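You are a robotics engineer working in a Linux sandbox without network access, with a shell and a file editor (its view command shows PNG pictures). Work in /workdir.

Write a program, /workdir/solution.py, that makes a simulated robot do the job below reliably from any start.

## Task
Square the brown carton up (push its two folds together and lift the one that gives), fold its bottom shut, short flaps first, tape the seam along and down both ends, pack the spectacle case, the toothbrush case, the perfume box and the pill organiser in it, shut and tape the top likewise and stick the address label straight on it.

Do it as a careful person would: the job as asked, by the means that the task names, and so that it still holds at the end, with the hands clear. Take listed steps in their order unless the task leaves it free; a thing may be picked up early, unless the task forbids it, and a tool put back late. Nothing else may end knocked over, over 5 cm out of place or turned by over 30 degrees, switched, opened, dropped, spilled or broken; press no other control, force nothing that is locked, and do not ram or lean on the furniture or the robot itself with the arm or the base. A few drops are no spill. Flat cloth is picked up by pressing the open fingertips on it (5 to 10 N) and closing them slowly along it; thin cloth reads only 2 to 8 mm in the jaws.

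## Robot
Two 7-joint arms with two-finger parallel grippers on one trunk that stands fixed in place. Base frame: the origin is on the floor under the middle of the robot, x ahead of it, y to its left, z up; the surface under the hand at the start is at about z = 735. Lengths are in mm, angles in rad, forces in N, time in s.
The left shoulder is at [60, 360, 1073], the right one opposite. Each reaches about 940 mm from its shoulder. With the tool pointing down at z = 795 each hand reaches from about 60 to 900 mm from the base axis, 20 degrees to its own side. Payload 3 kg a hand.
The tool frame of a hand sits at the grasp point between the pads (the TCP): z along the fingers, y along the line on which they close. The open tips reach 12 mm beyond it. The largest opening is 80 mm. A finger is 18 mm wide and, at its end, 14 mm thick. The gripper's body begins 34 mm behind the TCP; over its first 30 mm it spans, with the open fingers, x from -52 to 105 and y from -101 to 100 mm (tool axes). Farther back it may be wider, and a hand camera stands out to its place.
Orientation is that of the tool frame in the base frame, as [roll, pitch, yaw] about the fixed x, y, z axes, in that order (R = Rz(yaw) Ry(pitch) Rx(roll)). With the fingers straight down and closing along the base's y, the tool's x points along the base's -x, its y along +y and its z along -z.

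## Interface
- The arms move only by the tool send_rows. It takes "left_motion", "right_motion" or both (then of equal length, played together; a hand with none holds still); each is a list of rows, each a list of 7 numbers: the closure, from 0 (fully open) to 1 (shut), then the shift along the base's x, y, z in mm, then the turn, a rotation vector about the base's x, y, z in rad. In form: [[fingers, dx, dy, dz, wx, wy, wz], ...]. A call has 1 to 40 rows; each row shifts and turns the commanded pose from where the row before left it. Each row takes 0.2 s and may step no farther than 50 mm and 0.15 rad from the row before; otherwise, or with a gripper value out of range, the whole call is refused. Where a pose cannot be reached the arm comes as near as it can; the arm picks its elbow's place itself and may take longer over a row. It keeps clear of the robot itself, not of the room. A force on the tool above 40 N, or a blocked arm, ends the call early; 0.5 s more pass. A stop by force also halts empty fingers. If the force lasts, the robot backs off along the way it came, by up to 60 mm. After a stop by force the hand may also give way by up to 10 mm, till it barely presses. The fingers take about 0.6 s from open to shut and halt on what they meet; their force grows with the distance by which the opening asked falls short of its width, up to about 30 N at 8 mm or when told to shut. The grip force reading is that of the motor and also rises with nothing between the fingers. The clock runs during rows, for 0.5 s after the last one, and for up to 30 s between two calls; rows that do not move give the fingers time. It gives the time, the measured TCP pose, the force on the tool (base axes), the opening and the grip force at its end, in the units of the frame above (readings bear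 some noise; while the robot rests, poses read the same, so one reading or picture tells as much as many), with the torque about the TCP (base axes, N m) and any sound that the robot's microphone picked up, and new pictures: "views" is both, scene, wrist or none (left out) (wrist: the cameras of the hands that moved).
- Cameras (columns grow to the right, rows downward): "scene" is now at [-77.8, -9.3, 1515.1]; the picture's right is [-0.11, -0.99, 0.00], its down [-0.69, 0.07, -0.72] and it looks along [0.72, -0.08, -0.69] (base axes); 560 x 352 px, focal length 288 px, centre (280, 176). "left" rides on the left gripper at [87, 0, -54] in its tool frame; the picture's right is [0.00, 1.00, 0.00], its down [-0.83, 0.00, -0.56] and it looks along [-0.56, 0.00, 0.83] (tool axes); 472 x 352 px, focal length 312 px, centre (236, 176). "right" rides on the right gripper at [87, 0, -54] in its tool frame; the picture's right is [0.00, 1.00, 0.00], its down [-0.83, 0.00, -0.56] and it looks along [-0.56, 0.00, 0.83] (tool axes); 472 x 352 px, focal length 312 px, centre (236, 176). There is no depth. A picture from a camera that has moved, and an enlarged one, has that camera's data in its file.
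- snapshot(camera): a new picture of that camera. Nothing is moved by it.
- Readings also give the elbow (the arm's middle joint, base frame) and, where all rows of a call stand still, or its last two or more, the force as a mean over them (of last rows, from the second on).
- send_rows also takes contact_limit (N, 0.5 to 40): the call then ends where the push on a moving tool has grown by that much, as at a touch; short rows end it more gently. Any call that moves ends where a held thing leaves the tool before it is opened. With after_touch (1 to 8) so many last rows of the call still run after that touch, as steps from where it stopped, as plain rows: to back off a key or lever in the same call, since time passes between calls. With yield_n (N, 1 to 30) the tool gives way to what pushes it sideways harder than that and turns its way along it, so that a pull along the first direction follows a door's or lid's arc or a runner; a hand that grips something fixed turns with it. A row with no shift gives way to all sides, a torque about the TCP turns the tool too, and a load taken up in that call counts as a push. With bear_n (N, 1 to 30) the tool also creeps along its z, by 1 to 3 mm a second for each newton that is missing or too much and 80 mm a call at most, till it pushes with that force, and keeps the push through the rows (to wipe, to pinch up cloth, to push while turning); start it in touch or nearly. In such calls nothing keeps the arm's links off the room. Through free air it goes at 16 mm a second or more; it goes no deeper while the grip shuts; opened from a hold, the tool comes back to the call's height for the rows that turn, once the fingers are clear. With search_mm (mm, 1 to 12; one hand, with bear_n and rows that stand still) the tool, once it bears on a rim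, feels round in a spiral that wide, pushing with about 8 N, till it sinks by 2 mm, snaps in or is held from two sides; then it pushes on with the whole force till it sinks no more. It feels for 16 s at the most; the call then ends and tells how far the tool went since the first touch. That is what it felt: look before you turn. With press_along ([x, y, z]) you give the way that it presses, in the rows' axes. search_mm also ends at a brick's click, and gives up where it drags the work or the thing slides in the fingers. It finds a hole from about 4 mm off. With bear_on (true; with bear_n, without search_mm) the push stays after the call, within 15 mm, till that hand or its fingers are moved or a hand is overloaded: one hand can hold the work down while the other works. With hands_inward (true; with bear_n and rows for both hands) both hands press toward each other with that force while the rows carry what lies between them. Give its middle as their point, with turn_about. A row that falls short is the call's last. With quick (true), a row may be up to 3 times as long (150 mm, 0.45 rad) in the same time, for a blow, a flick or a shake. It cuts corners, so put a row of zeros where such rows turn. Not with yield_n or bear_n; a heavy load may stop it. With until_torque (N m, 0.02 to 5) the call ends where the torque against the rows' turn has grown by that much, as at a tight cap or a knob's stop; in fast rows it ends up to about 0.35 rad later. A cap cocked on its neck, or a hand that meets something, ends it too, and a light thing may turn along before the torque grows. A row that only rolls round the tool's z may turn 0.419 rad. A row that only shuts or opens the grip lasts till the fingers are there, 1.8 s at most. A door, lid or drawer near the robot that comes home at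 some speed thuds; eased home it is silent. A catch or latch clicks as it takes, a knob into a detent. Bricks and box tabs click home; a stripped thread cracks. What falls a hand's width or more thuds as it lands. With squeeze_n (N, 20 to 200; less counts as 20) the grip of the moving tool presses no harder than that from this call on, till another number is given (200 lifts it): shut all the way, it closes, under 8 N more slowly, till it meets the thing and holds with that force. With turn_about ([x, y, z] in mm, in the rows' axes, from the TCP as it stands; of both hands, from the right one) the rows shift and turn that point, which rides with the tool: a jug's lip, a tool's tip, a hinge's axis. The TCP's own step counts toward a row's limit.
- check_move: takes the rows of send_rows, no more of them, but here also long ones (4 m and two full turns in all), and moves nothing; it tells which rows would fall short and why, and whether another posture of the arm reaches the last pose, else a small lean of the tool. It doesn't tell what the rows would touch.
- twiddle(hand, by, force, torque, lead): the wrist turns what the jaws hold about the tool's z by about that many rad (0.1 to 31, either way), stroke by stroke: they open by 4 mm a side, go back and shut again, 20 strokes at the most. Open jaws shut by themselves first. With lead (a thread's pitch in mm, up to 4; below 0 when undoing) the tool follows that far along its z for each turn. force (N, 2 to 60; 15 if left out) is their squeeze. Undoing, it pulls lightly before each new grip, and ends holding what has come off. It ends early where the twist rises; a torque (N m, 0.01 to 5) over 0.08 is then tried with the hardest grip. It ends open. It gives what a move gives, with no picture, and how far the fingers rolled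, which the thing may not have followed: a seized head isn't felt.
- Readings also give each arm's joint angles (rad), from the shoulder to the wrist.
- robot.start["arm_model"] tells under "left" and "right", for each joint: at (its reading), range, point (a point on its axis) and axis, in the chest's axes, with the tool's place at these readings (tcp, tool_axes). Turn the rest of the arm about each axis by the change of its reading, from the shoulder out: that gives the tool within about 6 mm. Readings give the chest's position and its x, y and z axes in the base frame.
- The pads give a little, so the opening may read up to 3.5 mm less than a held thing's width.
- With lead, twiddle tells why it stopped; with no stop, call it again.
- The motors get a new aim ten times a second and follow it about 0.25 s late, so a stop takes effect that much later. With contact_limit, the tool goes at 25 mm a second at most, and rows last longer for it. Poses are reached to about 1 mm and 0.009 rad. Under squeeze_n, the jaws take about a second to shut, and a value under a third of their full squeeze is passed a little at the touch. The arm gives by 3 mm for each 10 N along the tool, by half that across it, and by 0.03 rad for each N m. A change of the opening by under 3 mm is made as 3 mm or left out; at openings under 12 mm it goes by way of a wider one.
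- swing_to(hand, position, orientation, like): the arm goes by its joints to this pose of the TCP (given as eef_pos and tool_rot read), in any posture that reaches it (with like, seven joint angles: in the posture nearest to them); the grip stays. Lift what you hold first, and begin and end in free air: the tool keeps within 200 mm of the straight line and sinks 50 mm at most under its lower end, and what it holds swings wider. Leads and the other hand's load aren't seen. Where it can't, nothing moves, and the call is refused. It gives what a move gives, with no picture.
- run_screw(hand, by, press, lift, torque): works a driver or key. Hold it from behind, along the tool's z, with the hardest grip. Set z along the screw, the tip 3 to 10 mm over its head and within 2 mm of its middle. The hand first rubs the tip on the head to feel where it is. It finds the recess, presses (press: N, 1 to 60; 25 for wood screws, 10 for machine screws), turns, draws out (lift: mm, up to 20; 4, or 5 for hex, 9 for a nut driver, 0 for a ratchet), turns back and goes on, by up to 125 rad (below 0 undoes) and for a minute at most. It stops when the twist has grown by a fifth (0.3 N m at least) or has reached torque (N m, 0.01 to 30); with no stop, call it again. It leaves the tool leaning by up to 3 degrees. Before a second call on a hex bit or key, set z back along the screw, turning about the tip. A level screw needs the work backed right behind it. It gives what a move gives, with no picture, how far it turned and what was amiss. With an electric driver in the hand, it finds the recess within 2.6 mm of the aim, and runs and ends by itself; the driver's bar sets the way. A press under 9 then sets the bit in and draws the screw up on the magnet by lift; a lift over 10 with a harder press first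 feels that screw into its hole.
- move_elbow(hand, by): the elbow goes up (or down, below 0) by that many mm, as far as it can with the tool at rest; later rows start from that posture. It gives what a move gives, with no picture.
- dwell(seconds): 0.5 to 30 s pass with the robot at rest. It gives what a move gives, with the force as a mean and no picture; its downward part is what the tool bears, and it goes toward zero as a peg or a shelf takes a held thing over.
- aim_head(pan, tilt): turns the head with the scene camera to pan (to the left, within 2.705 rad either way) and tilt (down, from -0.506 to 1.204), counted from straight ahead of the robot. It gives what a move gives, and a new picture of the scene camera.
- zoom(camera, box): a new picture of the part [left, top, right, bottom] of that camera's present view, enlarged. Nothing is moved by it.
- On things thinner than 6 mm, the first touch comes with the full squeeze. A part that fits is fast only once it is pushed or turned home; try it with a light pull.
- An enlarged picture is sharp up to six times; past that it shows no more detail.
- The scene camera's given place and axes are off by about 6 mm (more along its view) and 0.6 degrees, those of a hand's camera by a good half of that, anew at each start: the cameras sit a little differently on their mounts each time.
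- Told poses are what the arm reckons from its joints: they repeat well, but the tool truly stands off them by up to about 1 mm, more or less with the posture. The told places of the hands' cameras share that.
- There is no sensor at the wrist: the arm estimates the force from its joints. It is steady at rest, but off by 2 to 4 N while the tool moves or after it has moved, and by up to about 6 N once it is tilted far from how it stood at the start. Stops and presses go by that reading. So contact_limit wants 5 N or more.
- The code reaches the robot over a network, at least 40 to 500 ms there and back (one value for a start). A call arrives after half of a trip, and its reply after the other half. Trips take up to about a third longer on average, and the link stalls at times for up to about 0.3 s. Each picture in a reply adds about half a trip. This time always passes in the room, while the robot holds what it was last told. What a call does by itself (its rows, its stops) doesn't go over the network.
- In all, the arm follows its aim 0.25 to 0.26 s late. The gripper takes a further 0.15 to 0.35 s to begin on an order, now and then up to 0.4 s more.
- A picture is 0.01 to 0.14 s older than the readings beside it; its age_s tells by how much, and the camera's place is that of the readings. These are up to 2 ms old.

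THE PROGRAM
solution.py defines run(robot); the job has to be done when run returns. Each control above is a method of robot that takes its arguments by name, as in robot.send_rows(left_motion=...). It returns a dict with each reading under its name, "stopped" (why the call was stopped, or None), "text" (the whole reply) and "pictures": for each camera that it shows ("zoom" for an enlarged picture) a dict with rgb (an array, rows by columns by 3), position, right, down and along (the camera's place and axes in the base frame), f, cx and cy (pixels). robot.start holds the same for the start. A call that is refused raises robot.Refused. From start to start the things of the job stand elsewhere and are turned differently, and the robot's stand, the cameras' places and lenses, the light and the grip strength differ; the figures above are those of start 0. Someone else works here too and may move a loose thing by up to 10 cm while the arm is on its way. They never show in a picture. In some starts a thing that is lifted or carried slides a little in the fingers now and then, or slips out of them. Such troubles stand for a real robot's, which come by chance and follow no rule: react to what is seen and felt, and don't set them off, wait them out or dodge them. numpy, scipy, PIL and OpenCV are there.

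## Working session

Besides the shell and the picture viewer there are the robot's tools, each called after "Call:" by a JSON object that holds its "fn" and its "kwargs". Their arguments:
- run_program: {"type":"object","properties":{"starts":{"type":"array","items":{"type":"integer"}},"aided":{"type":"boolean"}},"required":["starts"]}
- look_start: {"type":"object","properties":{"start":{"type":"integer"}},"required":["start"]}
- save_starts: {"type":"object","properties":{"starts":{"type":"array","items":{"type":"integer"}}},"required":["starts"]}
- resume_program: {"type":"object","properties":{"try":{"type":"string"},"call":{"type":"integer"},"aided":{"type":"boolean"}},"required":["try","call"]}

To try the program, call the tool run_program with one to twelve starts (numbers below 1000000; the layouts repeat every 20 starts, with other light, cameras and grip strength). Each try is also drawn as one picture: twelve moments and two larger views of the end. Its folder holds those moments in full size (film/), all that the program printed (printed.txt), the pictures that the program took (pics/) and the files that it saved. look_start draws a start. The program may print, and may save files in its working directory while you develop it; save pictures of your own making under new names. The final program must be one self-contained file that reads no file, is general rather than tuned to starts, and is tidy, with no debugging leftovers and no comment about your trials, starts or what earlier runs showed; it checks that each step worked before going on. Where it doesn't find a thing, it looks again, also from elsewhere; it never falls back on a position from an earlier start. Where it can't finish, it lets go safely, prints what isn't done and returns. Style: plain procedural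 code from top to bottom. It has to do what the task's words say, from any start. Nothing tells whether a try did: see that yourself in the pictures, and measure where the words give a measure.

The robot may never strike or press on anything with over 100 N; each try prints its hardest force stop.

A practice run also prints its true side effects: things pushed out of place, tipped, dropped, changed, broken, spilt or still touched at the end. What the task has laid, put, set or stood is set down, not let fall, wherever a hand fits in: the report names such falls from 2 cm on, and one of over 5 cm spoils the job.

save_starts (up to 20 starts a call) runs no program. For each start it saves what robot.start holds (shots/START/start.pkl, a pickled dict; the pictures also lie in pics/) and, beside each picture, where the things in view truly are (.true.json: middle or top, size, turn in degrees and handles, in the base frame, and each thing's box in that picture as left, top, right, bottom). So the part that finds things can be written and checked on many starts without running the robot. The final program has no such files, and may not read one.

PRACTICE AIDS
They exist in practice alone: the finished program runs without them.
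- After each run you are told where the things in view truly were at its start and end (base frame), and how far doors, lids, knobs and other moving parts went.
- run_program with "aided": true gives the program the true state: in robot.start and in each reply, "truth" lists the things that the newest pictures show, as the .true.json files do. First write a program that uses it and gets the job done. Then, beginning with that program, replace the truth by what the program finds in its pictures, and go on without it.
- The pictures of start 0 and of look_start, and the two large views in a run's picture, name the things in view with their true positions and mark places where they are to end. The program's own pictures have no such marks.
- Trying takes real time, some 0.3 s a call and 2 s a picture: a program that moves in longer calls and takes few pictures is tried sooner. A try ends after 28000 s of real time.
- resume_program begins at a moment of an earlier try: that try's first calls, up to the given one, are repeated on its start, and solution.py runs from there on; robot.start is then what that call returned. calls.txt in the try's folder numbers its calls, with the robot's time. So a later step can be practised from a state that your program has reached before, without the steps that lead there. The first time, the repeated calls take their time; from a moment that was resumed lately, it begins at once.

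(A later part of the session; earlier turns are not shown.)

```bash
cd /workdir && cat src/f_move.py src/g_look.py src/i_label.py src/z_run.py
```

```text
# ---------------------------------------------------------------- moving

def call(name, **arguments):
    try:
        reply = getattr(S['robot'], name)(**arguments)
    except S['robot'].Refused as refusal:
        raise RuntimeError('%s was refused: %s' % (name, refusal))
    S.update(reply)
    if 'left the tool' in (reply.get('stopped') or ''):
        S['held'] = {}
    return reply


def pose(hand):
    return vec(*S[hand + '_eef_pos']), Rotation.from_euler('xyz', S[hand + '_tool_rot']).as_matrix()


def joints(hand):
    return vec(*S[hand + '_joint angles'])


def other(hand):
    return HANDS[hand == 'left']


def move(routes, step=45, angle=.14, **options):
    """Play the hands' routes together. True if it ended at a touch that was asked for; any other stop is an error."""
    rows, aim = {hand: [] for hand in routes}, dict(S['aim'])
    for ways in zip(*routes.values()):
        changes = {}
        for hand, way in zip(routes, ways):
            changes[hand] = np.r_[way[0] - aim[hand][0], Rotation.from_matrix(way[1] @ aim[hand][1].T).as_rotvec()]
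            aim[hand] = way[:2]
            S['closure'][hand] = way[2] if len(way) > 2 else S['closure'][hand]
        n = int(max(max(np.linalg.norm(c[:3]) / step, np.linalg.norm(c[3:]) / angle) for c in changes.values()) - 1e-6) + 1
        for hand in routes:
            rows[hand] += [np.r_[S['closure'][hand], changes[hand] / n].tolist()] * n
    count = len(rows[hand])
    for part in np.array_split(np.arange(count), (count + 39) // 40):
        stopped = call('send_rows', **{hand + '_motion': rows[hand][part[0]:part[-1] + 1] for hand in routes}, **options)['stopped']
        if stopped:
            break
    for hand in routes:
        S['aim'][hand] = pose(hand) if stopped or 'bear_n' in options else aim[hand]
    if stopped and 'as much as was asked' not in stopped:
        raise RuntimeError('a move was stopped: ' + stopped)
    return bool(stopped)


def go(hand, *route, **options):
    return move({hand: route}, **options)


def shift(hand, by, **options):
    return go(hand, raised(S['aim'][hand], by), **options)


def grip(hand, closure, **options):
    go(hand, (*S['aim'][hand], closure), **options)
    return S[hand + '_width']


def bear_down(hand, force):
    """Press down and keep the push while the other hand works."""
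    go(hand, *[S['aim'][hand]] * 8, bear_n=force, press_along=[0, 0, -1], bear_on=True)


def lift_off(hand, by):
    """End such a push."""
    shift(hand, by, step=15)
    S['aim'][hand] = pose(hand)


def crowding(gap, wanted):
    return 10 * np.clip(1 - gap / wanted, 0, None) ** 2


def room_boxes():
    """The wall to the right of the table and the door frame that stands out from it."""
    near, right, _ = S['table']
    return [block((-500, right - 500, 0), (1500, right - 15, 2500)), block((-500, right - 500, 0), (near + 10, right + 105, 2500))]


def mind_wall(hand, path):
    if (distance(arm_balls(hand, path), room_boxes()) - ARM_RADII).min() < -10:
        raise RuntimeError('the wall leaves the %s arm no room' % hand)


def strain(hand, q, avoid=()):
    """How near the postures come to the joints' limits, the room, the things and the balls to avoid."""
    margin = np.minimum(q - LIMITS[:, 0], LIMITS[:, 1] - q)
    margin[..., 3] = np.minimum(margin[..., 3], q[..., 3] - .45)
    balls = arm_balls(hand, q)
    boxes = room_boxes() + [box for name in ('carton', 'label') for box in S['boxes'].get(name, ())]
    gap = np.minimum(distance(balls, boxes), balls[..., 2] - TABLE - 45) - ARM_RADII
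    cost = crowding(margin, .35).sum(-1) + crowding(gap.min(-1), 30)
    if len(avoid):
        squares = (balls ** 2).sum(-1)[..., None] - 2 * balls @ avoid[:, :3].T + (avoid[:, :3] ** 2).sum(1)
        cost += crowding(((np.sqrt(np.maximum(squares, 0)) - avoid[:, 3]).min(-1) - ARM_RADII).min(-1), 50)
    return cost


def plan(hand, routes, avoid=(), like=None):
    """The easiest of the routes, as (cost, the posture to begin it in, route)."""
    best = (np.inf, None, None)
    for route in routes:
        poses = dense(route)
        q = postures(hand, *poses[0])
        if len(q):
            path = track(hand, q, poses)
            miss = np.linalg.norm(chain(hand, path)[-1][0] - np.array([p for p, _ in poses])[:, None], axis=-1)
            cost = (strain(hand, path, avoid) + miss ** 2).max(0)
            if like is None:
                cost += .5 * (path[..., 1:3] ** 2).sum(-1).mean(0) + .05 * ((q - REST) ** 2).sum(1)
            else:
                cost += 10 * ((q - like) ** 2).sum(1)
            if cost.min() < best[0]:
                best = (cost.min(), q[cost.argmin()], route)
    return best


def swing_straight(hand, q, splits=3):
    """Go to a posture by the joints, in halves where the whole way is refused."""
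    p, R = chain(hand, q)[-1]
    try:
        reply = call('swing_to', hand=hand, position=p.tolist(), orientation=Rotation.from_matrix(R).as_euler('xyz').tolist(), like=q.tolist())
    except RuntimeError:
        if not splits:
            raise
        swing_straight(hand, (joints(hand) + q) / 2, splits - 1)
        return swing_straight(hand, q, splits - 1)
    S['aim'][hand] = pose(hand)
    if reply['stopped']:
        raise RuntimeError('a swing was stopped: ' + reply['stopped'])


def swing(hand, q):
    """Go to a posture: along a flat arch with a load, and by way of higher ones if the direct way comes near something."""
    def nearest(q, goal):
        return np.clip(track(hand, q, between(chain(hand, q)[-1], goal, 40, .15))[-1, 0], LIMITS[:, 0] + .1, LIMITS[:, 1] - .1)

    def higher(q):
        return nearest(q, raised(chain(hand, q)[-1], 120 * UP))

    def cost(way):
        path = np.vstack([np.linspace(a, b, 14)[1:] for a, b in zip([now] + way, way)])
        fingers = np.vstack([hand_balls(p, R) for p, R in zip(*chain(hand, path)[-1])])
        apart = np.linalg.norm(fingers[:, None, :3] - arm[:, :3], axis=-1) - fingers[:, 3:] - arm[:, 3]
        return strain(hand, path, arm).max() + crowding(min(room(fingers, boxes), apart.min()), 30)

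    now = joints(hand)
    if np.abs(q - now).max() < .02:
        return
    arm = np.vstack([np.c_[arm_balls(other(hand), joints(other(hand))), ARM_RADII], hand_balls(*pose(other(hand)))])
    boxes = room_boxes() + things()
    ways = [[q], [higher(q), q], [higher(now), q], [higher(now), higher(q), q], [REST, q], [higher(now), REST, higher(q), q]]
    costs = [cost(way) + .5 * len(way) for way in ways]
    if hand in S['held']:
        line = [within_reach(hand, raised(p, 40 * UP)) for p in between(chain(hand, now)[-1], chain(hand, q)[-1], 150, .5)]
        ways.append([nearest(start, goal) for start, goal in zip(np.linspace(now, q, len(line) + 1)[1:], line[:-1])] + [q])
        costs.append(cost(ways[-1]) - 10)
    for posture in ways[np.argmin(costs)]:
        mind_wall(hand, np.linspace(joints(hand), posture, 9)[2:])
        if np.abs(posture - joints(hand)).max() > .01:
            swing_straight(hand, posture)


def enter(hand, routes, **options):
    """Swing to the beginning of the easiest route and give that route."""
    cost, q, route = plan(hand, routes, **options)
    if cost > 100:
        raise RuntimeError('out of the reach of the %s arm' % hand)
    mind_wall(hand, track(hand, q, dense(route)))
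    swing(hand, q)
    go(hand, route[0])
    return route


def rest(*hands):
    for hand in hands or HANDS:
        swing(hand, REST)


def set_down(hand, there):
    """Lower what a hand holds till it touches or is there, let it go and go up again."""
    above = S['aim'][hand]
    if go(hand, raised(there, 32 * UP), step=5, contact_limit=10):
        raise RuntimeError('something is in the way of what the hand holds')
    go(hand, raised(there, -3 * UP), step=3, contact_limit=6)
    del S['held'][hand]
    grip(hand, 1 - (S[hand + '_width'] + 10) / 80, squeeze_n=200)
    go(hand, above, step=25)


def let_go(*hands):
    """Set down what these hands still hold, open them and take them out of the way, as far as each of these can be done."""
    def lower_carton():
        move({hand: [raised(S['aim'][hand], (TABLE + 70 - S['aim'][hand][0][2]) * UP)] for hand in HANDS}, 5, contact_limit=10)

    def put_back(hand):
        grasp = S['held'][hand]
        shift(hand, 100 * UP, step=20)
        set_down(hand, enter(hand, [[raised(grasp, 200 * UP), grasp]])[1])

    def withdraw(hand):
        S['held'].pop(hand, None)
        grip(hand, min(S['closure'][hand], .7), squeeze_n=200)
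        if S['aim'][hand][0][2] < TABLE + 330:
            shift(hand, 10 * UP - 45 * S['aim'][hand][1][:, 2], step=10)
            shift(hand, 90 * UP, step=25)

    for hand in hands:
        S['aim'][hand] = pose(hand)
    if len(S['held']) == 2:
        parts = [(lower_carton,)]
    else:
        parts = [(put_back, hand) for hand in hands if hand in S['held'] and S[hand + '_width'] > 5]
    for part, *arguments in parts + [(part, hand) for part in (withdraw, rest) for hand in hands]:
        try:
            part(*arguments)
        except RuntimeError as trouble:
            print('While letting go,', trouble)


def attempt(step, *arguments, hands=HANDS, tries=3):
    """Do a step; where it goes wrong, let go with these hands and begin it again."""
    for _ in range(tries - 1):
        try:
            return step(*arguments)
        except RuntimeError as trouble:
            print('Trying again, because', trouble)
            let_go(*hands)
    return step(*arguments)


# ---------------------------------------------------------------- finding things

def head_view():
    S['head'] = make_view('scene', call('snapshot', camera='scene')['pictures']['scene'])
    return S['head']


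def zoom_view(place, z, half):
    """An enlarged picture of the head camera that spans half mm to either side of a place."""
    pixel, depth = project(S['head'], vec(place[0], place[1], z))
    whole = vec(*S['head']['rgb'].shape[1::-1]) / 2
    size = whole * min(half * S['head']['f'] / depth / whole[0], 1)
    middle = np.clip(pixel, size, 2 * whole - size)
    box = np.r_[middle - size, middle + size].astype(int).tolist()
    return make_view('scene', call('zoom', camera='scene', box=box)['pictures']['zoom'])


def hand_view(hand):
    return make_view(hand, call('snapshot', camera=hand)['pictures'][hand])


def views_round(hand, place, stations):
    """A hand's pictures of a place, taken from above at these (bearing toward its own side, height)."""
    def station(bearing, z):
        out = heading(bearing if hand == 'left' else -bearing)[0]
        return within_reach(hand, (vec(place[0], place[1], z) + 200 * out, tool(-UP, out), 0.))

    route = [station(*x) for x in stations]
    views = []
    for waypoint in enter(hand, [route]):
        go(hand, waypoint)
        views.append(hand_view(hand))
    rest(hand)
    if hand not in S['white']:
        set_white(views)
    return views


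def table_edges(view):
    """The table's near, right and left edge, where its top stands out most from the floor."""
    def rise(profile):
        return np.nan_to_num(profile[6:] - profile[:-6])

    x, y = np.arange(440., 1040, 4), np.arange(-980., 720, 4)
    points = np.stack([*np.meshgrid(x, y, indexing='ij'), np.full((len(x), len(y)), TABLE)], -1)
    grey = sample(view['rgb'].min(2), project(view, points)[0])
    near = x[3 + rise(np.percentile(grey[:72, 95:295], 70, axis=1)).argmax()]
    steps, y = rise(np.percentile(grey[(x > near + 10) & (x < near + 300)], 70, axis=0)), y[3:-3]
    fitting = np.abs(y - y[:, None] - TABLE_LENGTH) < 50
    right, left = np.unravel_index(((steps[:, None] - steps) * fitting).argmax(), fitting.shape)
    return near, y[right], y[left]


def looks(name):
    """A thing's ways to lie with their models, its colours, the yaws to try, and the colour, height and area of its middle patch."""
    if name in ITEMS:
        (length, width, height), rounding = ITEMS[name]
        models = [(size, partial(brick, size=size - vec(rounding, rounding, 0))) for size in ((length, width, height), (length, height, width))]
        return models, [name], (0, 60, 120), (name, TABLE + height / 2, .7 * length * (width + height))
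    if name == 'tape gun':
        lies = zip(('flat', 'overturned', 'standing', 'standing'), (GUN, OVERTURNED_GUN, *STANDING_GUNS))
        models = [(lie, partial(gun, boxes=boxes)) for lie, boxes in lies]
        return models, ['gun', 'shaded gun'], range(-90, 270, 45), ('red', TABLE + GUN_HEIGHT, 4000)
    if name == 'label':
        return [('flat', label)], ['label', 'paper'], (0,), ('label', TABLE + LABEL_HEIGHT, 4500)
    return [('flat', flat_carton)], ['carton'], (0,), ('carton', TABLE + 8, 72000)


def past_carton(*views):
    """These views without what the standing carton covers."""
    if 'carton' not in S['boxes']:
        return views
    return [dict(view, hidden=view['hidden'] | (silhouette(view, S['boxes']['carton']) > 0)) for view in views]


def sightings(name, hands):
    """Ever wider looks for a thing, as (views, places where it may be)."""
    colour, z, area = looks(name)[-1]
    half = {'tape gun': 270, 'flat carton': 330}.get(name, 200)
    if name in S['place']:
        yield past_carton(zoom_view(S['place'][name], z, half), *map(hand_view, hands)), [S['place'][name]]
    hands = hands or (['right'] if name == 'tape gun' else HANDS)
    rest(*hands)
    for spot in patches(*past_carton(head_view()), colour, z, area):
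        yield past_carton(zoom_view(spot, z, half)), []
    for y, hand in product((330, 450, 0), hands):
        yield past_carton(*views_round(hand, (760, y if hand == 'left' else -y), [(180, 1100)])), []


def note(name, place):
    S['place'][name] = place
    if name in ITEMS:
        S['boxes'][name] = brick(*place, S['size'][name])
    else:
        S['boxes'][name] = {'flat carton': flat_carton, 'tape gun': gun, 'label': feeder}[name](*place)
    return place


def locate(name, *hands):
    """Find a thing on the table with the head camera and those of these hands, and note where and how it lies."""
    models, colours, yaws, patch = looks(name)
    for views, starts in sightings(name, hands):
        starts += [(*spot[:2], yaw) for spot in patches(views[0], *patch) for yaw in yaws]
        tilt = (15, 6, 10) if name == 'tape gun' and len(views) > 1 else ()
        fits = []
        for lie, model in models:
            guesses = [guess for guess in search(model, starts, colours[0], views) if guess[0] < 1050 and (name != 'tape gun' or guess[1] < 100)]
            fits += [(*fit(model, np.r_[guess, np.zeros(len(tilt))], (50, 50, 30, *tilt), colour, views), lie)
                     for guess in guesses[:2] for colour in colours]
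        values, match, lie = max(fits, key=lambda result: result[1] + .15 * (result[2] == S['size'].get(name)), default=(None, 0, None))
        if match > .5:
            if name in ITEMS:
                S['size'][name] = lie
            elif name == 'tape gun':
                S['lift'], pitch = values[3:5] if tilt else (0, 0)
                S['upset'] = lie if lie != 'flat' or S['lift'] > 8 or abs(pitch) > 4 else None
            return note(name, values[:3])
    raise RuntimeError('the %s is not to be seen' % name)


def measure_carton(flaps, *hands):
    """Measure the standing carton, whose upper flaps should stand at these angles. Gives its place and their angles."""
    def model(*values):
        return carton(*values, upright=S['upright'])

    guess, z = S['place']['carton'], TABLE + RIM[S['upright']] - 40
    for wide in (False, True):
        views = [zoom_view(guess, z, 450 if wide else 300)] + [hand_view(hand) for hand in hands]
        starts = [(*spot[:2], yaw) for spot in patches(views[0], 'carton', z, 60000) for yaw in range(0, 180, 45)] if wide else [guess]
        shears = (0, 25, 50) if wide and flaps == OPEN else (0,)
        start = search(model, [(*place, *flaps, shear) for place in starts + [guess] * wide for shear in shears], 'carton', views)[0]
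        values, match = fit(model, start, (30, 30, 15, 12, 12, 12, 12, 8), 'carton', views, (14, 8, 4, 4))
        if match > .55:
            if not 0 <= values[2] < 180:
                values = np.r_[values[:2], values[2] % 180, np.roll(values[3:7], 2), values[7]]
            S['place']['carton'], S['boxes']['carton'], S['shear'] = values[:3], model(*values), values[7]
            return values[:3], values[3:7]
    raise RuntimeError('the carton does not stand as it should')


def things(*but):
    """The boxes of all known things but these."""
    return [box for name, boxes in S['boxes'].items() if name not in but for box in boxes]


def roomiest(wish, xs, ys, gap):
    """The place, shifted from wish by one of the xs and ys, that best keeps gap(shift) at 15 mm or more."""
    shifts = [vec(x, y, 0) for x in xs for y in ys]
    return wish + max(shifts, key=lambda by: min(gap(by), 15) - .06 * np.linalg.norm(by))


# ---------------------------------------------------------------- the label

def peeling_route(place):
    """The left hand's way to the label's free end, where it pinches it, and off the feeder with it."""
    u, w = heading(place[2])
    return [tip_at(vec(place[0], place[1], TABLE + LABEL_HEIGHT + h) + u * (a - 57), u * cos(32) - UP * sin(32), -w, closure)
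            for a, h, closure in ((-40, 150, .6), (-20, 3, .6), (15, 3, .6), (15, 12, .6), (0, 32, 1.), (-30, 170, 1.))]


def laying_routes(place):
    """The left hand's ways to lay the label along the near long flap, far end first, and to leave it; the right one's to pin it."""
    u, w, at = carton_axes(place, True)

    def pinch(a, h, closure):
        return tip_at(at(a, LABEL_LANE, h), -u * cos(42) - UP * sin(42), w, closure)

    lay = [pinch(a, h, 1.) for a, h in ((1, 150), (1, 92), (5, 76), (21, 58), (33, 38), (38, 20))]
    leave = [pinch(a, h, .85) for a, h in ((38, 24), (85, 26), (125, 120))]
    pin = [tip_at(at(a, LABEL_LANE, h), u * sin(25) - UP * cos(25), -u, 1.) for a, h in ((-67, 116), (-41, 26), (-41, 9))]
    return lay, leave, pin


def take_label():
    """Peel the label off the feeder. Gives the left hand's orientation."""
    route = approach('label', lambda place: {'left': [peeling_route(place), other_way(peeling_route(place))]})['left']
    go('left', raised(route[1], 45 * UP), step=20)
    reach({'left': route[1:2]})
    go('left', route[2], step=5)
    go('left', route[3], step=2)
    grip('left', 1.)
    go('left', *route[4:], step=8)
    view = zoom_view(S['place']['label'], TABLE + LABEL_HEIGHT, 150)
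    seat = (silhouette(view, label(*S['place']['label'])) > 0) & ~view['hidden']
    if (mask(view, 'paper') & seat).sum() > .5 * seat.sum():
        raise RuntimeError('the label is still on the feeder')
    return route[0][1]


def measure_label():
    """The place of the label on the carton's top."""
    def model(x, y, yaw):
        return label(x, y, yaw, RIM[True] + CARD)

    place, _ = measure_carton(SHUT)
    middle = carton_axes(place, True)[2](0, LABEL_LANE, CARD)
    views = [zoom_view(middle, middle[2], 170)]
    found, match = fit(model, search(model, [(*middle[:2], place[2])], 'paper', views)[0], (30, 30, 20), 'paper', views)
    if match < .55:
        raise RuntimeError('the label is not on the carton')
    return found


def lay_label():
    """Lay the label on the carton; the right hand pins it while the left one draws its finger off the glue."""
    facing = take_label()
    lay, leave, pin = laying_routes(S['place']['carton'])
    if facing[2, 1] * lay[0][1][2, 1] < 0:
        lay, leave = other_way(lay), other_way(leave)
    enter('left', [lay + leave])
    enter('right', [pin])
    go('left', *lay[1:], step=6)
    go('right', pin[1], step=15)
    go('right', pin[2], step=3)
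    bear_down('right', 8)
    go('left', *leave[:2], step=4)
    go('left', leave[2], step=20)
    lift_off('right', 100 * UP)
    rest()
    measure_label()


def press_label():
    """Press the label down all over with the right hand's shut fingertips."""
    def finger(a, b, h):
        return tip_at(at(a, b, top + h), -UP, -u, 1.)

    u, _, at = carton_axes(measure_label(), True)
    top = CARD
    go('right', enter('right', [[finger(0, 0, 90), finger(0, 0, 12), finger(48, 0, 0), finger(-48, 0, 0)]])[1], step=25)
    go('right', finger(0, 0, 1), step=3)
    bear_down('right', 8)
    top += (pose('right')[0] - finger(0, 0, 0)[0])[2]
    lift_off('right', 12 * UP)
    for b, way in ((0, 1), (22, -1), (-22, 1)):
        for a in np.linspace(-48, 48, 7) * way:
            go('right', finger(a, b, 5), step=10)
            go('right', finger(a, b, -3), finger(a, b, -3), finger(a, b, 5), step=3)
    shift('right', 100 * UP)
    rest()
    if abs(wrap(measure_label()[2] - S['place']['carton'][2])) > 4:
        raise RuntimeError('the label does not lie straight')


# ---------------------------------------------------------------- the job

def begin(robot):
    S.update(robot.start, robot=robot, place={}, boxes={}, size={name: size for name, (size, _) in ITEMS.items()},
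             white={}, held={}, upset=None, upright=False,
             mount={camera: np.zeros(6) for camera in ('scene',) + HANDS}, closure=dict.fromkeys(HANDS, 0.))
    S['aim'] = {hand: pose(hand) for hand in HANDS}


# What is to be done, how often it may be begun, and the step with its arguments.
STEPS = [('find the things', 2, survey), ('open the carton', 3, square_up), ('square the carton up', 2, bend_square),
         ('bend the short bottom flaps in', 2, tuck_short_flaps),
         ('fold the bottom shut', 3, fold), ('tape the bottom', 1, tape), ('turn the carton over', 2, turn_over),
         ('spread the top flaps', 2, spread), *[('pack the ' + name, 4, pack, name) for name in ITEMS],
         ('fold the top shut', 3, fold), ('tape the top', 1, tape),
         ('lay the label on', 3, lay_label), ('press the label down straight', 2, press_label), ('put the tape gun back', 2, put_gun_back)]


def run(robot):
    begin(robot)
    for done, (_, tries, *step) in enumerate(STEPS):
        try:
            attempt(*step, tries=tries)
        except Exception as trouble:
            print('Stopping, because', trouble)
            print('Not done:', '; '.join(step[0] for step in STEPS[done:]))
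            return let_go(*HANDS)
    print('The carton is packed, taped and labelled.')
```

```bash
cd /workdir && cat src/h_steps.py
```

```text
# ---------------------------------------------------------------- loose things

def survey():
    """Find the table and the things on it, and measure on the flat carton how the cameras sit on their mounts."""
    for hand in HANDS:
        swing_straight(hand, REST)
    S['head'] = make_view('scene', call('aim_head', pan=0, tilt=.72)['pictures']['scene'])
    S['table'] = table_edges(S['head'])
    set_white([S['head']])
    flat = locate('flat carton')
    views = [view for hand in HANDS for view in views_round(hand, flat, ((80, 1060), (140, 1130), (195, 1080)))]
    views.append(zoom_view(flat, TABLE, 330))
    flat, match = fit(flat_carton, flat, (50, 50, 20), 'carton', views, (25, 14, 8, 4, 4), ('scene',) + HANDS)
    if match < .7:
        S['mount'] = {camera: np.zeros(6) for camera in S['mount']}
        raise RuntimeError('the pictures of the flat carton disagree')
    note('flat carton', flat)
    S['table'] = table_edges(S['head'])
    for name in (*ITEMS, 'tape gun', 'label'):
        locate(name)


def moved(name, before, after, slack):
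    """Whether two places of a thing differ by more than the hands allow for."""
    return np.linalg.norm((after - before)[:2]) > 2.5 * slack or abs(wrap(after[2] - before[2])) > (3 if name in ITEMS else 1.5) * slack


def approach(name, routes_to, slack=1):
    """Bring the hands to the beginning of routes to a thing, till it is seen from there to lie where they expect it."""
    for look in range(6):
        before, upset = S['place'][name], S['upset']
        routes = {hand: enter(hand, choices) for hand, choices in routes_to(before).items()}
        there = {hand: joints(hand) for hand in routes}
        changed = moved(name, before, locate(name, *routes), slack * max(1, look / 2)) or S['upset'] != upset
        if not changed and all(np.allclose(joints(hand), q, atol=.02) for hand, q in there.items()):
            return routes
    raise RuntimeError('the %s does not keep still' % name)


def reach(routes, step=5):
    """Move where nothing should be in the way."""
    if move(routes, step, contact_limit=9):
        raise RuntimeError('something is in the way of the fingers')


def grasps(name, place, hand):
    """Ways down to an item's long sides: the plain ones where they have room and are in reach, or else the next best."""
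    _, width, height = S['size'][name]
    along, across = heading(place[2])
    away = unit((place - SHOULDER[hand]) * vec(1, 1, 0))
    ways = []
    for (spare, aside), lean, side in product(((24, 0), (14, 0), (24, 5), (24, -5)),
                                              (0 * UP, .18 * across, -.18 * across, .19 * away, .37 * away), (along, -along)):
        grasp = tip_at(vec(place[0], place[1], TABLE + height - 13) + across * aside, lean - UP, side, 1 - (width + spare) / 80)
        merit = min(room(hand_balls(*grasp), things(name)), 4) - (24 - spare + abs(aside)) / 20 - 6 * np.linalg.norm(lean)
        if in_reach(hand, raised(grasp, 225 * UP)):
            ways.append((merit, [raised(grasp, 120 * UP), grasp]))
    return [way for merit, way in ways if merit > max(merit for merit, _ in ways) - .2]


def hand_for(name):
    return HANDS[int(S['place'][name][1] < np.mean(S['table'][1:]))]


def take(name):
    """Lift an item a little with the hand on its side of the table. Gives that hand and its pose at the grasp."""
    hand = hand_for(name)
    grasp = approach(name, lambda place: {hand: grasps(name, place, hand)})[hand][1]
    go(hand, raised(grasp, 45 * UP))
    reach({hand: [grasp]})
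    grip(hand, 1., squeeze_n=20)
    S['held'][hand] = grasp[:2]
    del S['boxes'][name]
    shift(hand, 55 * UP, step=12)
    if S[hand + '_width'] < min(S['size'][name]) - 6:
        raise RuntimeError('the fingers missed the ' + name)
    return hand, grasp[:2]


def clear_away(name, needed):
    """Put an item aside if it lies within the balls that are needed."""
    def gap(by):
        corners = S['boxes'][name][0] + by
        inside = min((corners.min(0)[:2] - (near, right)).min(), left - corners[:, 1].max())
        return min(room(needed, S['boxes'][name], -by), room(specks(S['boxes'][name]), things(name), by) - 8, inside + 5)

    near, right, left = S['table']
    if name not in S['boxes']:
        locate(name)
    for _ in range(3):
        if room(needed, S['boxes'][name]) > 3:
            return
        goal = roomiest(S['place'][name], range(-100, 61, 10), range(-120, 121, 10), gap)
        hand, grasp = take(name)
        by = (goal - S['place'][name]) * vec(1, 1, 0)
        shift(hand, by, step=25)
        set_down(hand, raised(grasp, by))
        note(name, goal)
        shift(hand, 65 * UP)
        locate(name, hand)
        rest(hand)
    raise RuntimeError('there is no room for the ' + name)


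# ---------------------------------------------------------------- the carton

def holding_plan(place):
    """The cost of taping the carton at a place, and the left arm's posture beside the way of the right one."""
    poses = dense([way for ways in taping_routes(place, S['upright']).values() for way in ways])[::2]
    taping, q, _ = plan('right', [poses], like=TAPING_POSTURE)
    if q is None:
        return np.inf, None
    arm = [np.c_[arm_balls('right', q), ARM_RADII] for q in track('right', q, poses)[:, 0]]
    holding, q, _ = plan('left', [[hold(place, S['upright'], True, 0)]], np.vstack(arm + [hand_balls(*p)[[6, 18, 22]] for p in poses]))
    return taping + holding, q


def closing_site():
    """Where both arms can shut and tape the carton, clear of the feeder, the tape gun, the wall and the table's edge."""
    near, right, _ = S['table']
    upright = S['upright']
    least = near + (70 if upright else 90)
    x = max(least, 685, 0 if upright else min(near + 115, 710))
    wish = vec(x, np.clip(max(S['place']['tape gun'][1] + 290, right + 605), np.interp(x, [700, 730], [-95, -25]), -20), 126)
    parts = closing_routes(wish, upright, SPREAD if upright else TUCKED).values()
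    routes = [[way for part in parts for way in part.get(hand, ())] for hand in HANDS] + [[hold(wish, upright, True, 0)]]
    if not upright:
        routes += [turning_route(hand, wish, wish)[:4] for hand in HANDS]
    balls = np.vstack([swept(route) for route in routes] + [footprint(wish)])
    boxes = [*S['boxes']['label'], *S['boxes']['tape gun']]
    site = roomiest(wish, np.arange(0, max(least - x, -40) - 1, -10), range(-40, 31, 10), lambda by: room(balls, boxes, by))
    return min((site + vec(0, 0, spin) for spin in (0, -3, 3)), key=lambda place: holding_plan(place + vec(5, -5, 0))[0])


def footprint(place):
    """Balls round the table's part in which the standing carton turns."""
    return np.array([(place[0] + 140 * cos(a), place[1] + 140 * sin(a), TABLE + 12, 12) for a in range(0, 360, 8)])


def slide_flat(goal):
    """Slide the flat carton under the right hand's open fingertips."""
    def routes_to(flat):
        press = tip_at(vec(flat[0], flat[1], TABLE + 25), -UP, heading(flat[2] + 180)[0], 0.)
        route = [raised(press, 150 * UP), press]
        return {'right': [route, other_way(route)]}

    go('right', approach('flat carton', routes_to)['right'][1])
    shift('right', -25 * UP, step=2, contact_limit=7)
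    bear_down('right', 8)
    shift('right', (goal - S['place']['flat carton']) * vec(1, 1, 0), step=4, bear_n=8)
    lift_off('right', 150 * UP)
    rest('right')


def make_room(site):
    """Slide the flat carton and shift the items till the hands have room to square it up and stand it at site."""
    def hands(flat, stages):
        return np.vstack([swept([way for _, routes in squaring_routes(flat, site)[stages] for way in routes[hand]]) for hand in HANDS])

    for _ in range(5):
        goal = flat = locate('flat carton')
        at_folds, fixed = hands(flat, slice(6)), [*S['boxes']['label'], *S['boxes']['tape gun']]
        if room(at_folds, fixed) < 2:
            xs = np.arange(0, np.clip(S['table'][0] + 70 - flat[0], -70, -1), -10)
            goal = roomiest(flat, xs, range(-50, 51, 10), lambda by: room(at_folds, fixed, by))
        slide = (goal != flat).any()
        needed = [hands(goal, slice(None)), footprint(site)] + [specks(flat_carton(*goal)) + vec(0, 0, 0, 8)] * int(slide)
        for place in pulling_places(S['place']['tape gun']):
            needed += [hand_balls(*at_gun(place, 0, .38)), specks(gun(*place))]
        for name in ITEMS:
            attempt(clear_away, name, np.vstack(needed))
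        if not slide:
            return
        slide_flat(goal)
    raise RuntimeError('there is no room at the folds')


def square_up():
    """Push the folds together, open the carton and stand it on its top flaps."""
    def routes_to(flat):
        return {hand: [[way for _, routes in squaring_routes(flat, site) for way in routes[hand]]] for hand in HANDS}

    site = S['site'] = vec(*closing_site()[:2], 64)
    make_room(site)
    approach('flat carton', routes_to)
    for i, (step, routes) in enumerate(squaring_routes(S['place']['flat carton'], site)):
        move(routes, step)
        if i == 5:
            if S['left_contact_force'][1] - S['right_contact_force'][1] < 2:
                raise RuntimeError('the carton did not open')
            S['held'] = dict.fromkeys(HANDS)
    S['held'] = {}
    del S['boxes']['flat carton']
    S['place']['carton'], S['boxes']['carton'] = site, carton(*site)
    rest()


def confirm(flaps):
    """Make sure, with the hands about to touch it, that the carton still stands where it was measured."""
    before = S['place']['carton']
    change = measure_carton(flaps)[0] - before
    if np.linalg.norm(change[:2]) > 10 or abs(wrap(change[2])) > 5:
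        raise RuntimeError('the carton has been moved')
    S['place']['carton'] = before


def bend_square():
    """Push the folds together once more where the carton has sprung back too far."""
    angle = 127
    for _ in range(4):
        place, _ = drag(S['site'], OPEN, 30)
        if S['shear'] < 5:
            return
        routes = {hand: enter(hand, [bending_route(hand, place, S['shear'], S['site'], angle)]) for hand in HANDS}
        confirm(OPEN)
        for part, step in ((slice(1, 2), 25), (slice(2, 5), 6), (slice(5, 6), 45)):
            move({hand: route[part] for hand, route in routes.items()}, step, .04)
        S['place']['carton'], S['boxes']['carton'] = S['site'], carton(*S['site'])
        rest()
        angle += 4
    raise RuntimeError('the carton does not stay square')


def tuck_short_flaps():
    place, _ = measure_carton(OPEN)
    if plan('left', [tucking_route('left', place, 1)])[0] > 20:
        place, _ = drag(vec(*S['site'][:2], 80), OPEN, 20)
    routes = min(({hand: tucking_route(hand, place, side) for hand in HANDS} for side in (1, -1)),
                 key=lambda routes: sum(plan(hand, [route])[0] for hand, route in routes.items()))
    for hand, route in routes.items():
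        enter(hand, [route])
    confirm(OPEN)
    move(routes, 20)
    rest()
    measure_carton(TUCKED)


def drag(goal, flaps, slack=10):
    """Drag the carton by a flap that stands up, till it is within slack of goal."""
    for _ in range(4):
        place, angles = measure_carton(flaps)
        if np.linalg.norm((goal - place)[:2]) < slack and abs(wrap(goal[2] - place[2])) < .3 * slack:
            return place, angles
        routes = dragging_routes(place, S['shear'], goal, S['upright'])
        hand = min(HANDS, key=lambda hand: plan(hand, routes)[0])
        route = enter(hand, routes)
        confirm(flaps)
        go(hand, route[1], step=20)
        grip(hand, 1.)
        go(hand, *route[2:-2], step=15, angle=.08)
        grip(hand, .4)
        go(hand, route[-1])
        S['place']['carton'] = goal
        S['boxes']['carton'] = carton(*goal, *flaps, upright=S['upright'])
        rest(hand)
    raise RuntimeError('the carton does not follow the hand')


def fold():
    """Shut the upper flaps, the short ones first, and leave the left hand holding them down."""
    upright = S['upright']
    place, flaps = drag(closing_site(), SPREAD if upright else TUCKED)
    parts = closing_routes(place, upright, flaps)
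    for hand in HANDS:
        enter(hand, [[way for part in parts.values() for way in part.get(hand, ())]])
    confirm(flaps)
    move(parts['shorts'], 10)
    move(parts['hold shorts'], 6)
    move(parts['reach long'], 20)
    if not 1.5 < grip('left', 1.) < 8:
        raise RuntimeError('the fingers missed the long flap')
    for name, step in (('first long', 6), ('cross over', 30), ('second long', 8)):
        move(parts[name], step)
    grip('left', .75)
    for name, step in (('let go', 10), ('press', 6), ('reach seam', 20), ('take over', 4), ('shift', 30), ('press again', 3)):
        move(parts[name], step)
    shift('left', 20 * UP)
    shift('left', heading(place[2])[0] * 80 + 100 * UP)
    hold_seam(measure_carton(SHUT)[0])
    shift('right', 130 * UP)
    rest('right')
    if measure_carton(SHUT)[1].min() < 78:
        raise RuntimeError('the flaps are not shut')


def hold_seam(place):
    """Hold the flaps down with the left hand, in a posture that will leave the right arm room to tape."""
    def at(beside, height):
        return hold(place, S['upright'], beside, height)

    u, w = heading(place[2])
    above = raised(at(False, 120), u * 60 + w * 40)
    q = holding_plan(place)[1]
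    if q is None:
        raise RuntimeError('the carton stands out of reach')
    swing('left', track('left', q, dense([at(True, 0), at(True, 35), at(False, 35), at(False, 0), above]))[-1, 0])
    go('left', at(False, 30), at(False, 4), step=20)
    bear_down('left', 18)
    S['beside'] = False


# ---------------------------------------------------------------- taping

def at_gun(place, height, closure, grasp='taping', roll=None):
    """The right hand's waypoint over the tape gun, rolled about the handle where it would not reach upright."""
    seat, facing = GRASPS[grasp]
    roll = gun_roll(place, grasp) if roll is None else roll
    frame = turn(UP, place[2]) @ turn(vec(1, 0, 0), roll * -np.sign(sin(place[2])))
    return stand(seat + UP * (GUN_HEIGHT + roll / 5), *place) + height * frame[:, 2], frame @ facing, closure


def gun_roll(place, grasp='taping'):
    return next((roll for roll in range(0, 40, 4) if in_reach('right', at_gun(place, 0, 0., grasp, roll))), 40)


def pulling_places(place):
    """The places by which the tape gun is pulled nearer, till the upright hand reaches it."""
    places = [place]
    while gun_roll(places[-1] + vec(8, 0, 0) * (len(places) > 1)):
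        places.append(places[-1] - vec(8, 0, 0))
    return places


def pulling_route(place, grasp):
    """The way of the grasped tape gun over the table: a little nearer from afar, else to where the upright hand reaches it."""
    change = pulling_places(S.get('home', place))[-1] - place
    change = vec(-90, 0, 0) if grasp == 'far' else vec(*change[:2], wrap(change[2], 360))
    return [at_gun(stage, 0, 1., grasp) for stage in np.linspace(place, place + change, int(np.linalg.norm(change) / 8) + 2)]


def gun_routes(place):
    """Choose the first grasp that suits the way the tape gun lies and needs little roll. Gives the way down and on from there."""
    choices = {None: ('taping', 'pulling', 'far'), 'standing': ('roll',)}.get(S['upset'], ('butt', 'pulling'))
    grasp = S['grasp'] = min(choices, key=lambda grasp: max(gun_roll(place, grasp), 20))
    heights = (170, 70, max(S['lift'], 0) - 6) if S['upset'] and grasp != 'roll' else (170, 50, 0)
    route = [at_gun(place, height, 0. if grasp == 'roll' else .38, grasp) for height in heights]
    if grasp == 'roll':
        route += [(route[2][0] + vec(-30, 0, 60), route[2][1], 1.)]
    elif grasp == 'butt':
        route += hanging_route(place, 1)[1:]
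    elif S['upset'] or gun_roll(place):
        route += pulling_route(place, grasp)[1:]
    return {'right': [route]}


def hub():
    """The pixels that the red hub of the tape roll fills in the right hand's picture."""
    red = mask(hand_view('right'), 'red')[:240].astype(np.uint8)
    outlines = cv2.findContours(cv2.morphologyEx(red, cv2.MORPH_OPEN, np.ones((7, 7), np.uint8)), cv2.RETR_EXTERNAL, cv2.CHAIN_APPROX_SIMPLE)[0]
    filled = np.zeros_like(red)
    if outlines:
        cv2.fillConvexPoly(filled, cv2.convexHull(max(outlines, key=cv2.contourArea)), 1)
    return filled > 0


def gun_slipped():
    now = hub()
    return (now ^ S['hub']).sum() > .1 * (now | S['hub']).sum()


def grasp_gun():
    """Grasp the tape gun; at its butt only lightly, so that it can swing. Gives the way it has to go before it can be used."""
    route = approach('tape gun', gun_routes)['right']
    S.setdefault('home', S['place']['tape gun'])
    go('right', route[1], step=25)
    if go('right', route[2], step=5, contact_limit=9):
        go('right', *route[1::-1])
        for name in ITEMS:
            if name in S['boxes'] and hand_for(name) == 'right':
                locate(name, 'right')
                clear_away(name, hand_balls(*route[2]))
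        raise RuntimeError('something was in the way of the fingers')
    if abs(grip('right', 1., squeeze_n=20 if S['grasp'] == 'butt' else 200) - (56 if S['grasp'] == 'roll' else 26)) > 10:
        raise RuntimeError('the fingers missed the tape gun')
    S['hub'], S['held']['right'] = hub(), route[2][:2]
    return route[3:]


def release_gun():
    """Let the tape gun go and look how it lies."""
    del S['held']['right']
    for closure in [0.] if S['grasp'] == 'roll' else [.62, .38]:
        grip('right', closure, squeeze_n=200)
    if S['upset']:
        shift('right', -70 * S['aim']['right'][1][:, 2], step=8)
    shift('right', (110 if S['upset'] else 170) * UP)
    note('tape gun', pulling_places(S['home'])[-1])
    return locate('tape gun', 'right')


def take_gun():
    """Lift the tape gun in an upright grasp, for which it may first have to be laid flat or pulled nearer."""
    for _ in range(6):
        if 'home' in S:
            measure_carton(SHUT)
            locate('tape gun')
        way = grasp_gun()
        if not way:
            shift('right', 10 * UP, step=3)
            return shift('right', 80 * UP, step=15)
        goal = pulling_places(S['home'])[-1]
        go('right', *way, step=12 if S['grasp'] == 'butt' else 5, angle=.04)
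        if S['grasp'] == 'butt':
            go('right', *enter('right', [hanging_route(goal, -1 if S['upset'] == 'overturned' else 1)[::-1]]), step=8)
        elif S['grasp'] == 'roll':
            go('right', *enter('right', [tipping_route(goal)]), step=5, contact_limit=10)
        release_gun()
    raise RuntimeError('the tape gun cannot be taken up')


def lay_gun_down():
    """Lay the tape gun where it was first taken; the table levels it if it has tipped in the fingers."""
    if 'right' not in S['held']:
        take_gun()
    heights = (200, 130, 0) if gun_slipped() else (90, 30, 0)
    go('right', enter('right', [[at_gun(S['home'], height, 1.) for height in heights]])[1], step=15)
    go('right', at_gun(S['home'], -3, 1.), step=3, contact_limit=14)
    change = release_gun() - S['home']
    if np.linalg.norm(change[:2]) > 20 or abs(wrap(change[2], 360)) > 12 or S['upset']:
        raise RuntimeError('the tape gun does not lie where it should')


def put_gun_back():
    if 'home' in S:
        lay_gun_down()
        del S['home']
        rest('right')


def press_roller(start, toward, give):
    """Press the roller on the card, from start on, till the arm gives by so many mm. Gives the shift that this took."""
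    def lag():
        (aim, wanted), (p, R) = S['aim']['right'], pose('right')
        return (aim - p + (wanted - R) @ facing.T @ (ROLLER - seat)) @ toward

    seat, facing = GRASPS['taping']
    go('right', start, step=5, angle=.06)
    free = lag()
    for _ in range(6):
        missing = give - (lag() - free)
        if missing < .7:
            break
        shift('right', toward * min(missing, give), step=3)
    return S['aim']['right'][0] - start[0]


def roll_strip():
    """Roll the tape gun over the seam and both ends while the left hand keeps the flaps down."""
    def roll(name, by, step):
        go('right', *[raised(way, by) for way in parts[name]], step=step, angle=.06)

    bear_down('left', 18)
    take_gun()
    upright, place = S['upright'], S['place']['carton']
    parts, u = taping_routes(place, upright), heading(place[2])[0]
    enter('right', [[way for ways in parts.values() for way in ways]], like=TAPING_POSTURE)
    bear_down('left', 18)
    if gun_slipped() or go('right', *parts['come'], step=5, contact_limit=14) or gun_slipped():
        go('right', parts['come'][0], step=20)
        lay_gun_down()
        raise RuntimeError('the tape gun does not sit in the fingers as it should')
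    roll('first end', press_roller(parts['first end'][0], u, 6), 4)
    roll('first edge', 0, 5)
    down = press_roller(parts['seam'][0], -UP, 4)
    roll('seam', down, 8)
    if not S['beside']:
        lift_off('left', 45 * UP)
        go('left', hold(place, upright, True, 35), hold(place, upright, True, 3), step=25)
        S['beside'] = True
    bear_down('left', 18)
    roll('rest of seam', down, 12)
    roll('second edge', 0, 6)
    roll('second end', press_roller(parts['second end'][0], -u, 6), 5)
    roll('leave', 0, 25)


def contrast(view, line):
    """How much redder the card is on the seam's line than beside it, at these (distances along it, heights)."""
    at = carton_axes(S['place']['carton'], S['upright'])[2]
    across = np.arange(-60, 61, 2)
    points = np.array([[at(a, b, h) for b in across] for a, h in line])
    colours = sample(cv2.GaussianBlur(view['rgb'], (0, 0), 1), project(view, points)[0])
    redness = np.log((colours[..., 0] + 3) / (colours[..., 2] + 3))
    return np.median(redness[:, abs(across) < 15], 1) - np.median(redness[:, abs(across) > 33], 1)


def seam_contrast():
    return contrast(zoom_view(S['place']['carton'], TABLE + RIM[S['upright']], 220), [(a, 3) for a in range(-110, 111, 10)])


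def taped():
    """Whether there is tape, which is redder than the card, all along the seam and well down both ends."""
    u, w, at = carton_axes(S['place']['carton'], S['upright'])
    contrasts = [seam_contrast()]
    for hand, end in zip(HANDS, (1, -1)):
        enter(hand, [[(at(a * end, 0, h), tool(w * lean - UP, u * end), 0.)]
                     for a, h, lean in ((220, 130, 0), (200, 90, 0), (170, 60, 0), (190, 80, .45))])
        contrasts.append(contrast(hand_view(hand), [(end * (HALF_LONG + CARD), h) for h in range(-15, -46, -10)]))
        rest(hand)
    return np.concatenate(contrasts).min() > .1


def tape():
    """Tape the flaps that the left hand holds shut, once more if the strip has gaps."""
    for _ in range(3):
        attempt(roll_strip, hands=['right'], tries=4)
        lift_off('left', 70 * UP + 40 * heading(S['place']['carton'][2])[1])
        try:
            attempt(put_gun_back, hands=['right'])
        except RuntimeError as trouble:
            print('Leaving the tape gun for later, because', trouble)
            let_go('right')
        rest('left')
        place, flaps = measure_carton(SHUT)
        if flaps.min() < 78:
            break
        if taped():
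            return
        hold_seam(place)
    raise RuntimeError('the tape does not hold')


# ---------------------------------------------------------------- packing

def packing_site():
    """Where the carton can be turned over and spread open within the left arm's reach, and leaves room above the items."""
    def gap(by):
        return min(room(hands, boxes, by) + 8, room(body, palms, by), 4 * (752 - np.linalg.norm((wish + by - SHOULDER['left'])[:2])))

    near, right, left = S['table']
    wish = vec(max(675, near + 55), min((left + right) / 2 + 110, -10), 59)
    routes = [route for hand in HANDS for route in (turning_route(hand, S['place']['carton'], wish)[-4:], spreading_route(hand, wish, True))]
    hands, body = np.vstack([swept(route) for route in routes]), specks(carton(*wish, *SPREAD, upright=True))
    boxes = things('carton')
    palms = boxes + [stand([block((-52, -107, 55), (52, 107, 200))], *S['place'][name])[0] for name in ITEMS if name in S['boxes']]
    return roomiest(wish, np.arange(0, max(near + 55 - wish[0], -30) - 1, -10), range(-70, 121, 10), gap)


def turn_over():
    """Turn the carton onto its taped bottom between both hands, unless it stands so already."""
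    place, _ = measure_carton(OPEN if S['upright'] else SHUT)
    if S['upright'] or np.median(seam_contrast()) < .4:
        S['upright'] = True
        return measure_carton(OPEN)
    goal = S['site'] = packing_site()
    routes = {hand: turning_route(hand, place, goal) for hand in HANDS}
    for hand, route in routes.items():
        enter(hand, [route])
    confirm(SHUT)
    for first, last, step, angle in ((1, 2, 20, .14), (2, 3, 4, .14), (3, 5, 8, .04), (5, -4, 45, .14), (-4, -3, 10, .14),
                                     (-3, -2, 3, .14), (-2, -1, 8, .14), (-1, None, 30, .14)):
        S['held'] = dict.fromkeys(HANDS * (first in (3, 5, -4, -3)))
        move({hand: route[first:last] for hand, route in routes.items()}, step, angle)
    S['upright'], S['place']['carton'] = True, goal
    S['boxes']['carton'] = carton(*goal, upright=True)
    rest()
    measure_carton(OPEN)


def spread():
    """Bend the long flaps outward, so that the hands can reach into the carton."""
    place, _ = measure_carton(OPEN)
    routes = {hand: enter(hand, [route, other_way(route)]) for hand in HANDS for route in [spreading_route(hand, place, True)]}
    confirm(OPEN)
    move(routes, 12)
    S['boxes']['carton'] = carton(*place, *SPREAD, upright=True)
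    rest()
    if measure_carton(SPREAD)[1][::2].max() > -50:
        raise RuntimeError('the long flaps do not stay out')


def drops(name, place):
    """Ways down into the carton for an item: the first two lie side by side, the others on top of them."""
    index = list(ITEMS).index(name)
    lane, lean = (38, -40)[index % 2], (15, 12)[index // 2]
    depth = (42 + (HALF_WIDE - abs(lane)) * sin(lean)) / cos(lean)
    u, w, at = carton_axes(place, True)
    ends = [tip_at(at(0, lane, -depth) - 10 * side, w * np.sign(lane) * sin(lean) - UP * cos(lean), side, 1.) for side in (u, -u)]
    return [[raised(end, 200 * UP), end] for end in ends]


def lies_inside(name, place):
    """Whether a hand's camera sees the item in the carton."""
    hand = hand_for(name)
    enter(hand, drops(name, place))
    view = hand_view(hand)
    rest(hand)
    mouth = brick(*place, (2 * HALF_LONG, 2 * HALF_WIDE, RIM[True]))
    scale = project(view, mouth[0].mean(0))[1] / view['f']
    return (mask(view, name) & (silhouette(view, mouth) > 0)).sum() * scale ** 2 > .2 * np.prod(S['size'][name][:2])


def pack(name):
    place, _ = drag(S['site'], SPREAD, 25)
    if name not in S['boxes']:
        if lies_inside(name, place):
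            return
        locate(name)
    hand, _ = take(name)
    shift(hand, 170 * UP)
    set_down(hand, enter(hand, drops(name, place))[1])
    if not lies_inside(name, place):
        raise RuntimeError('the %s is not in the carton' % name)
```

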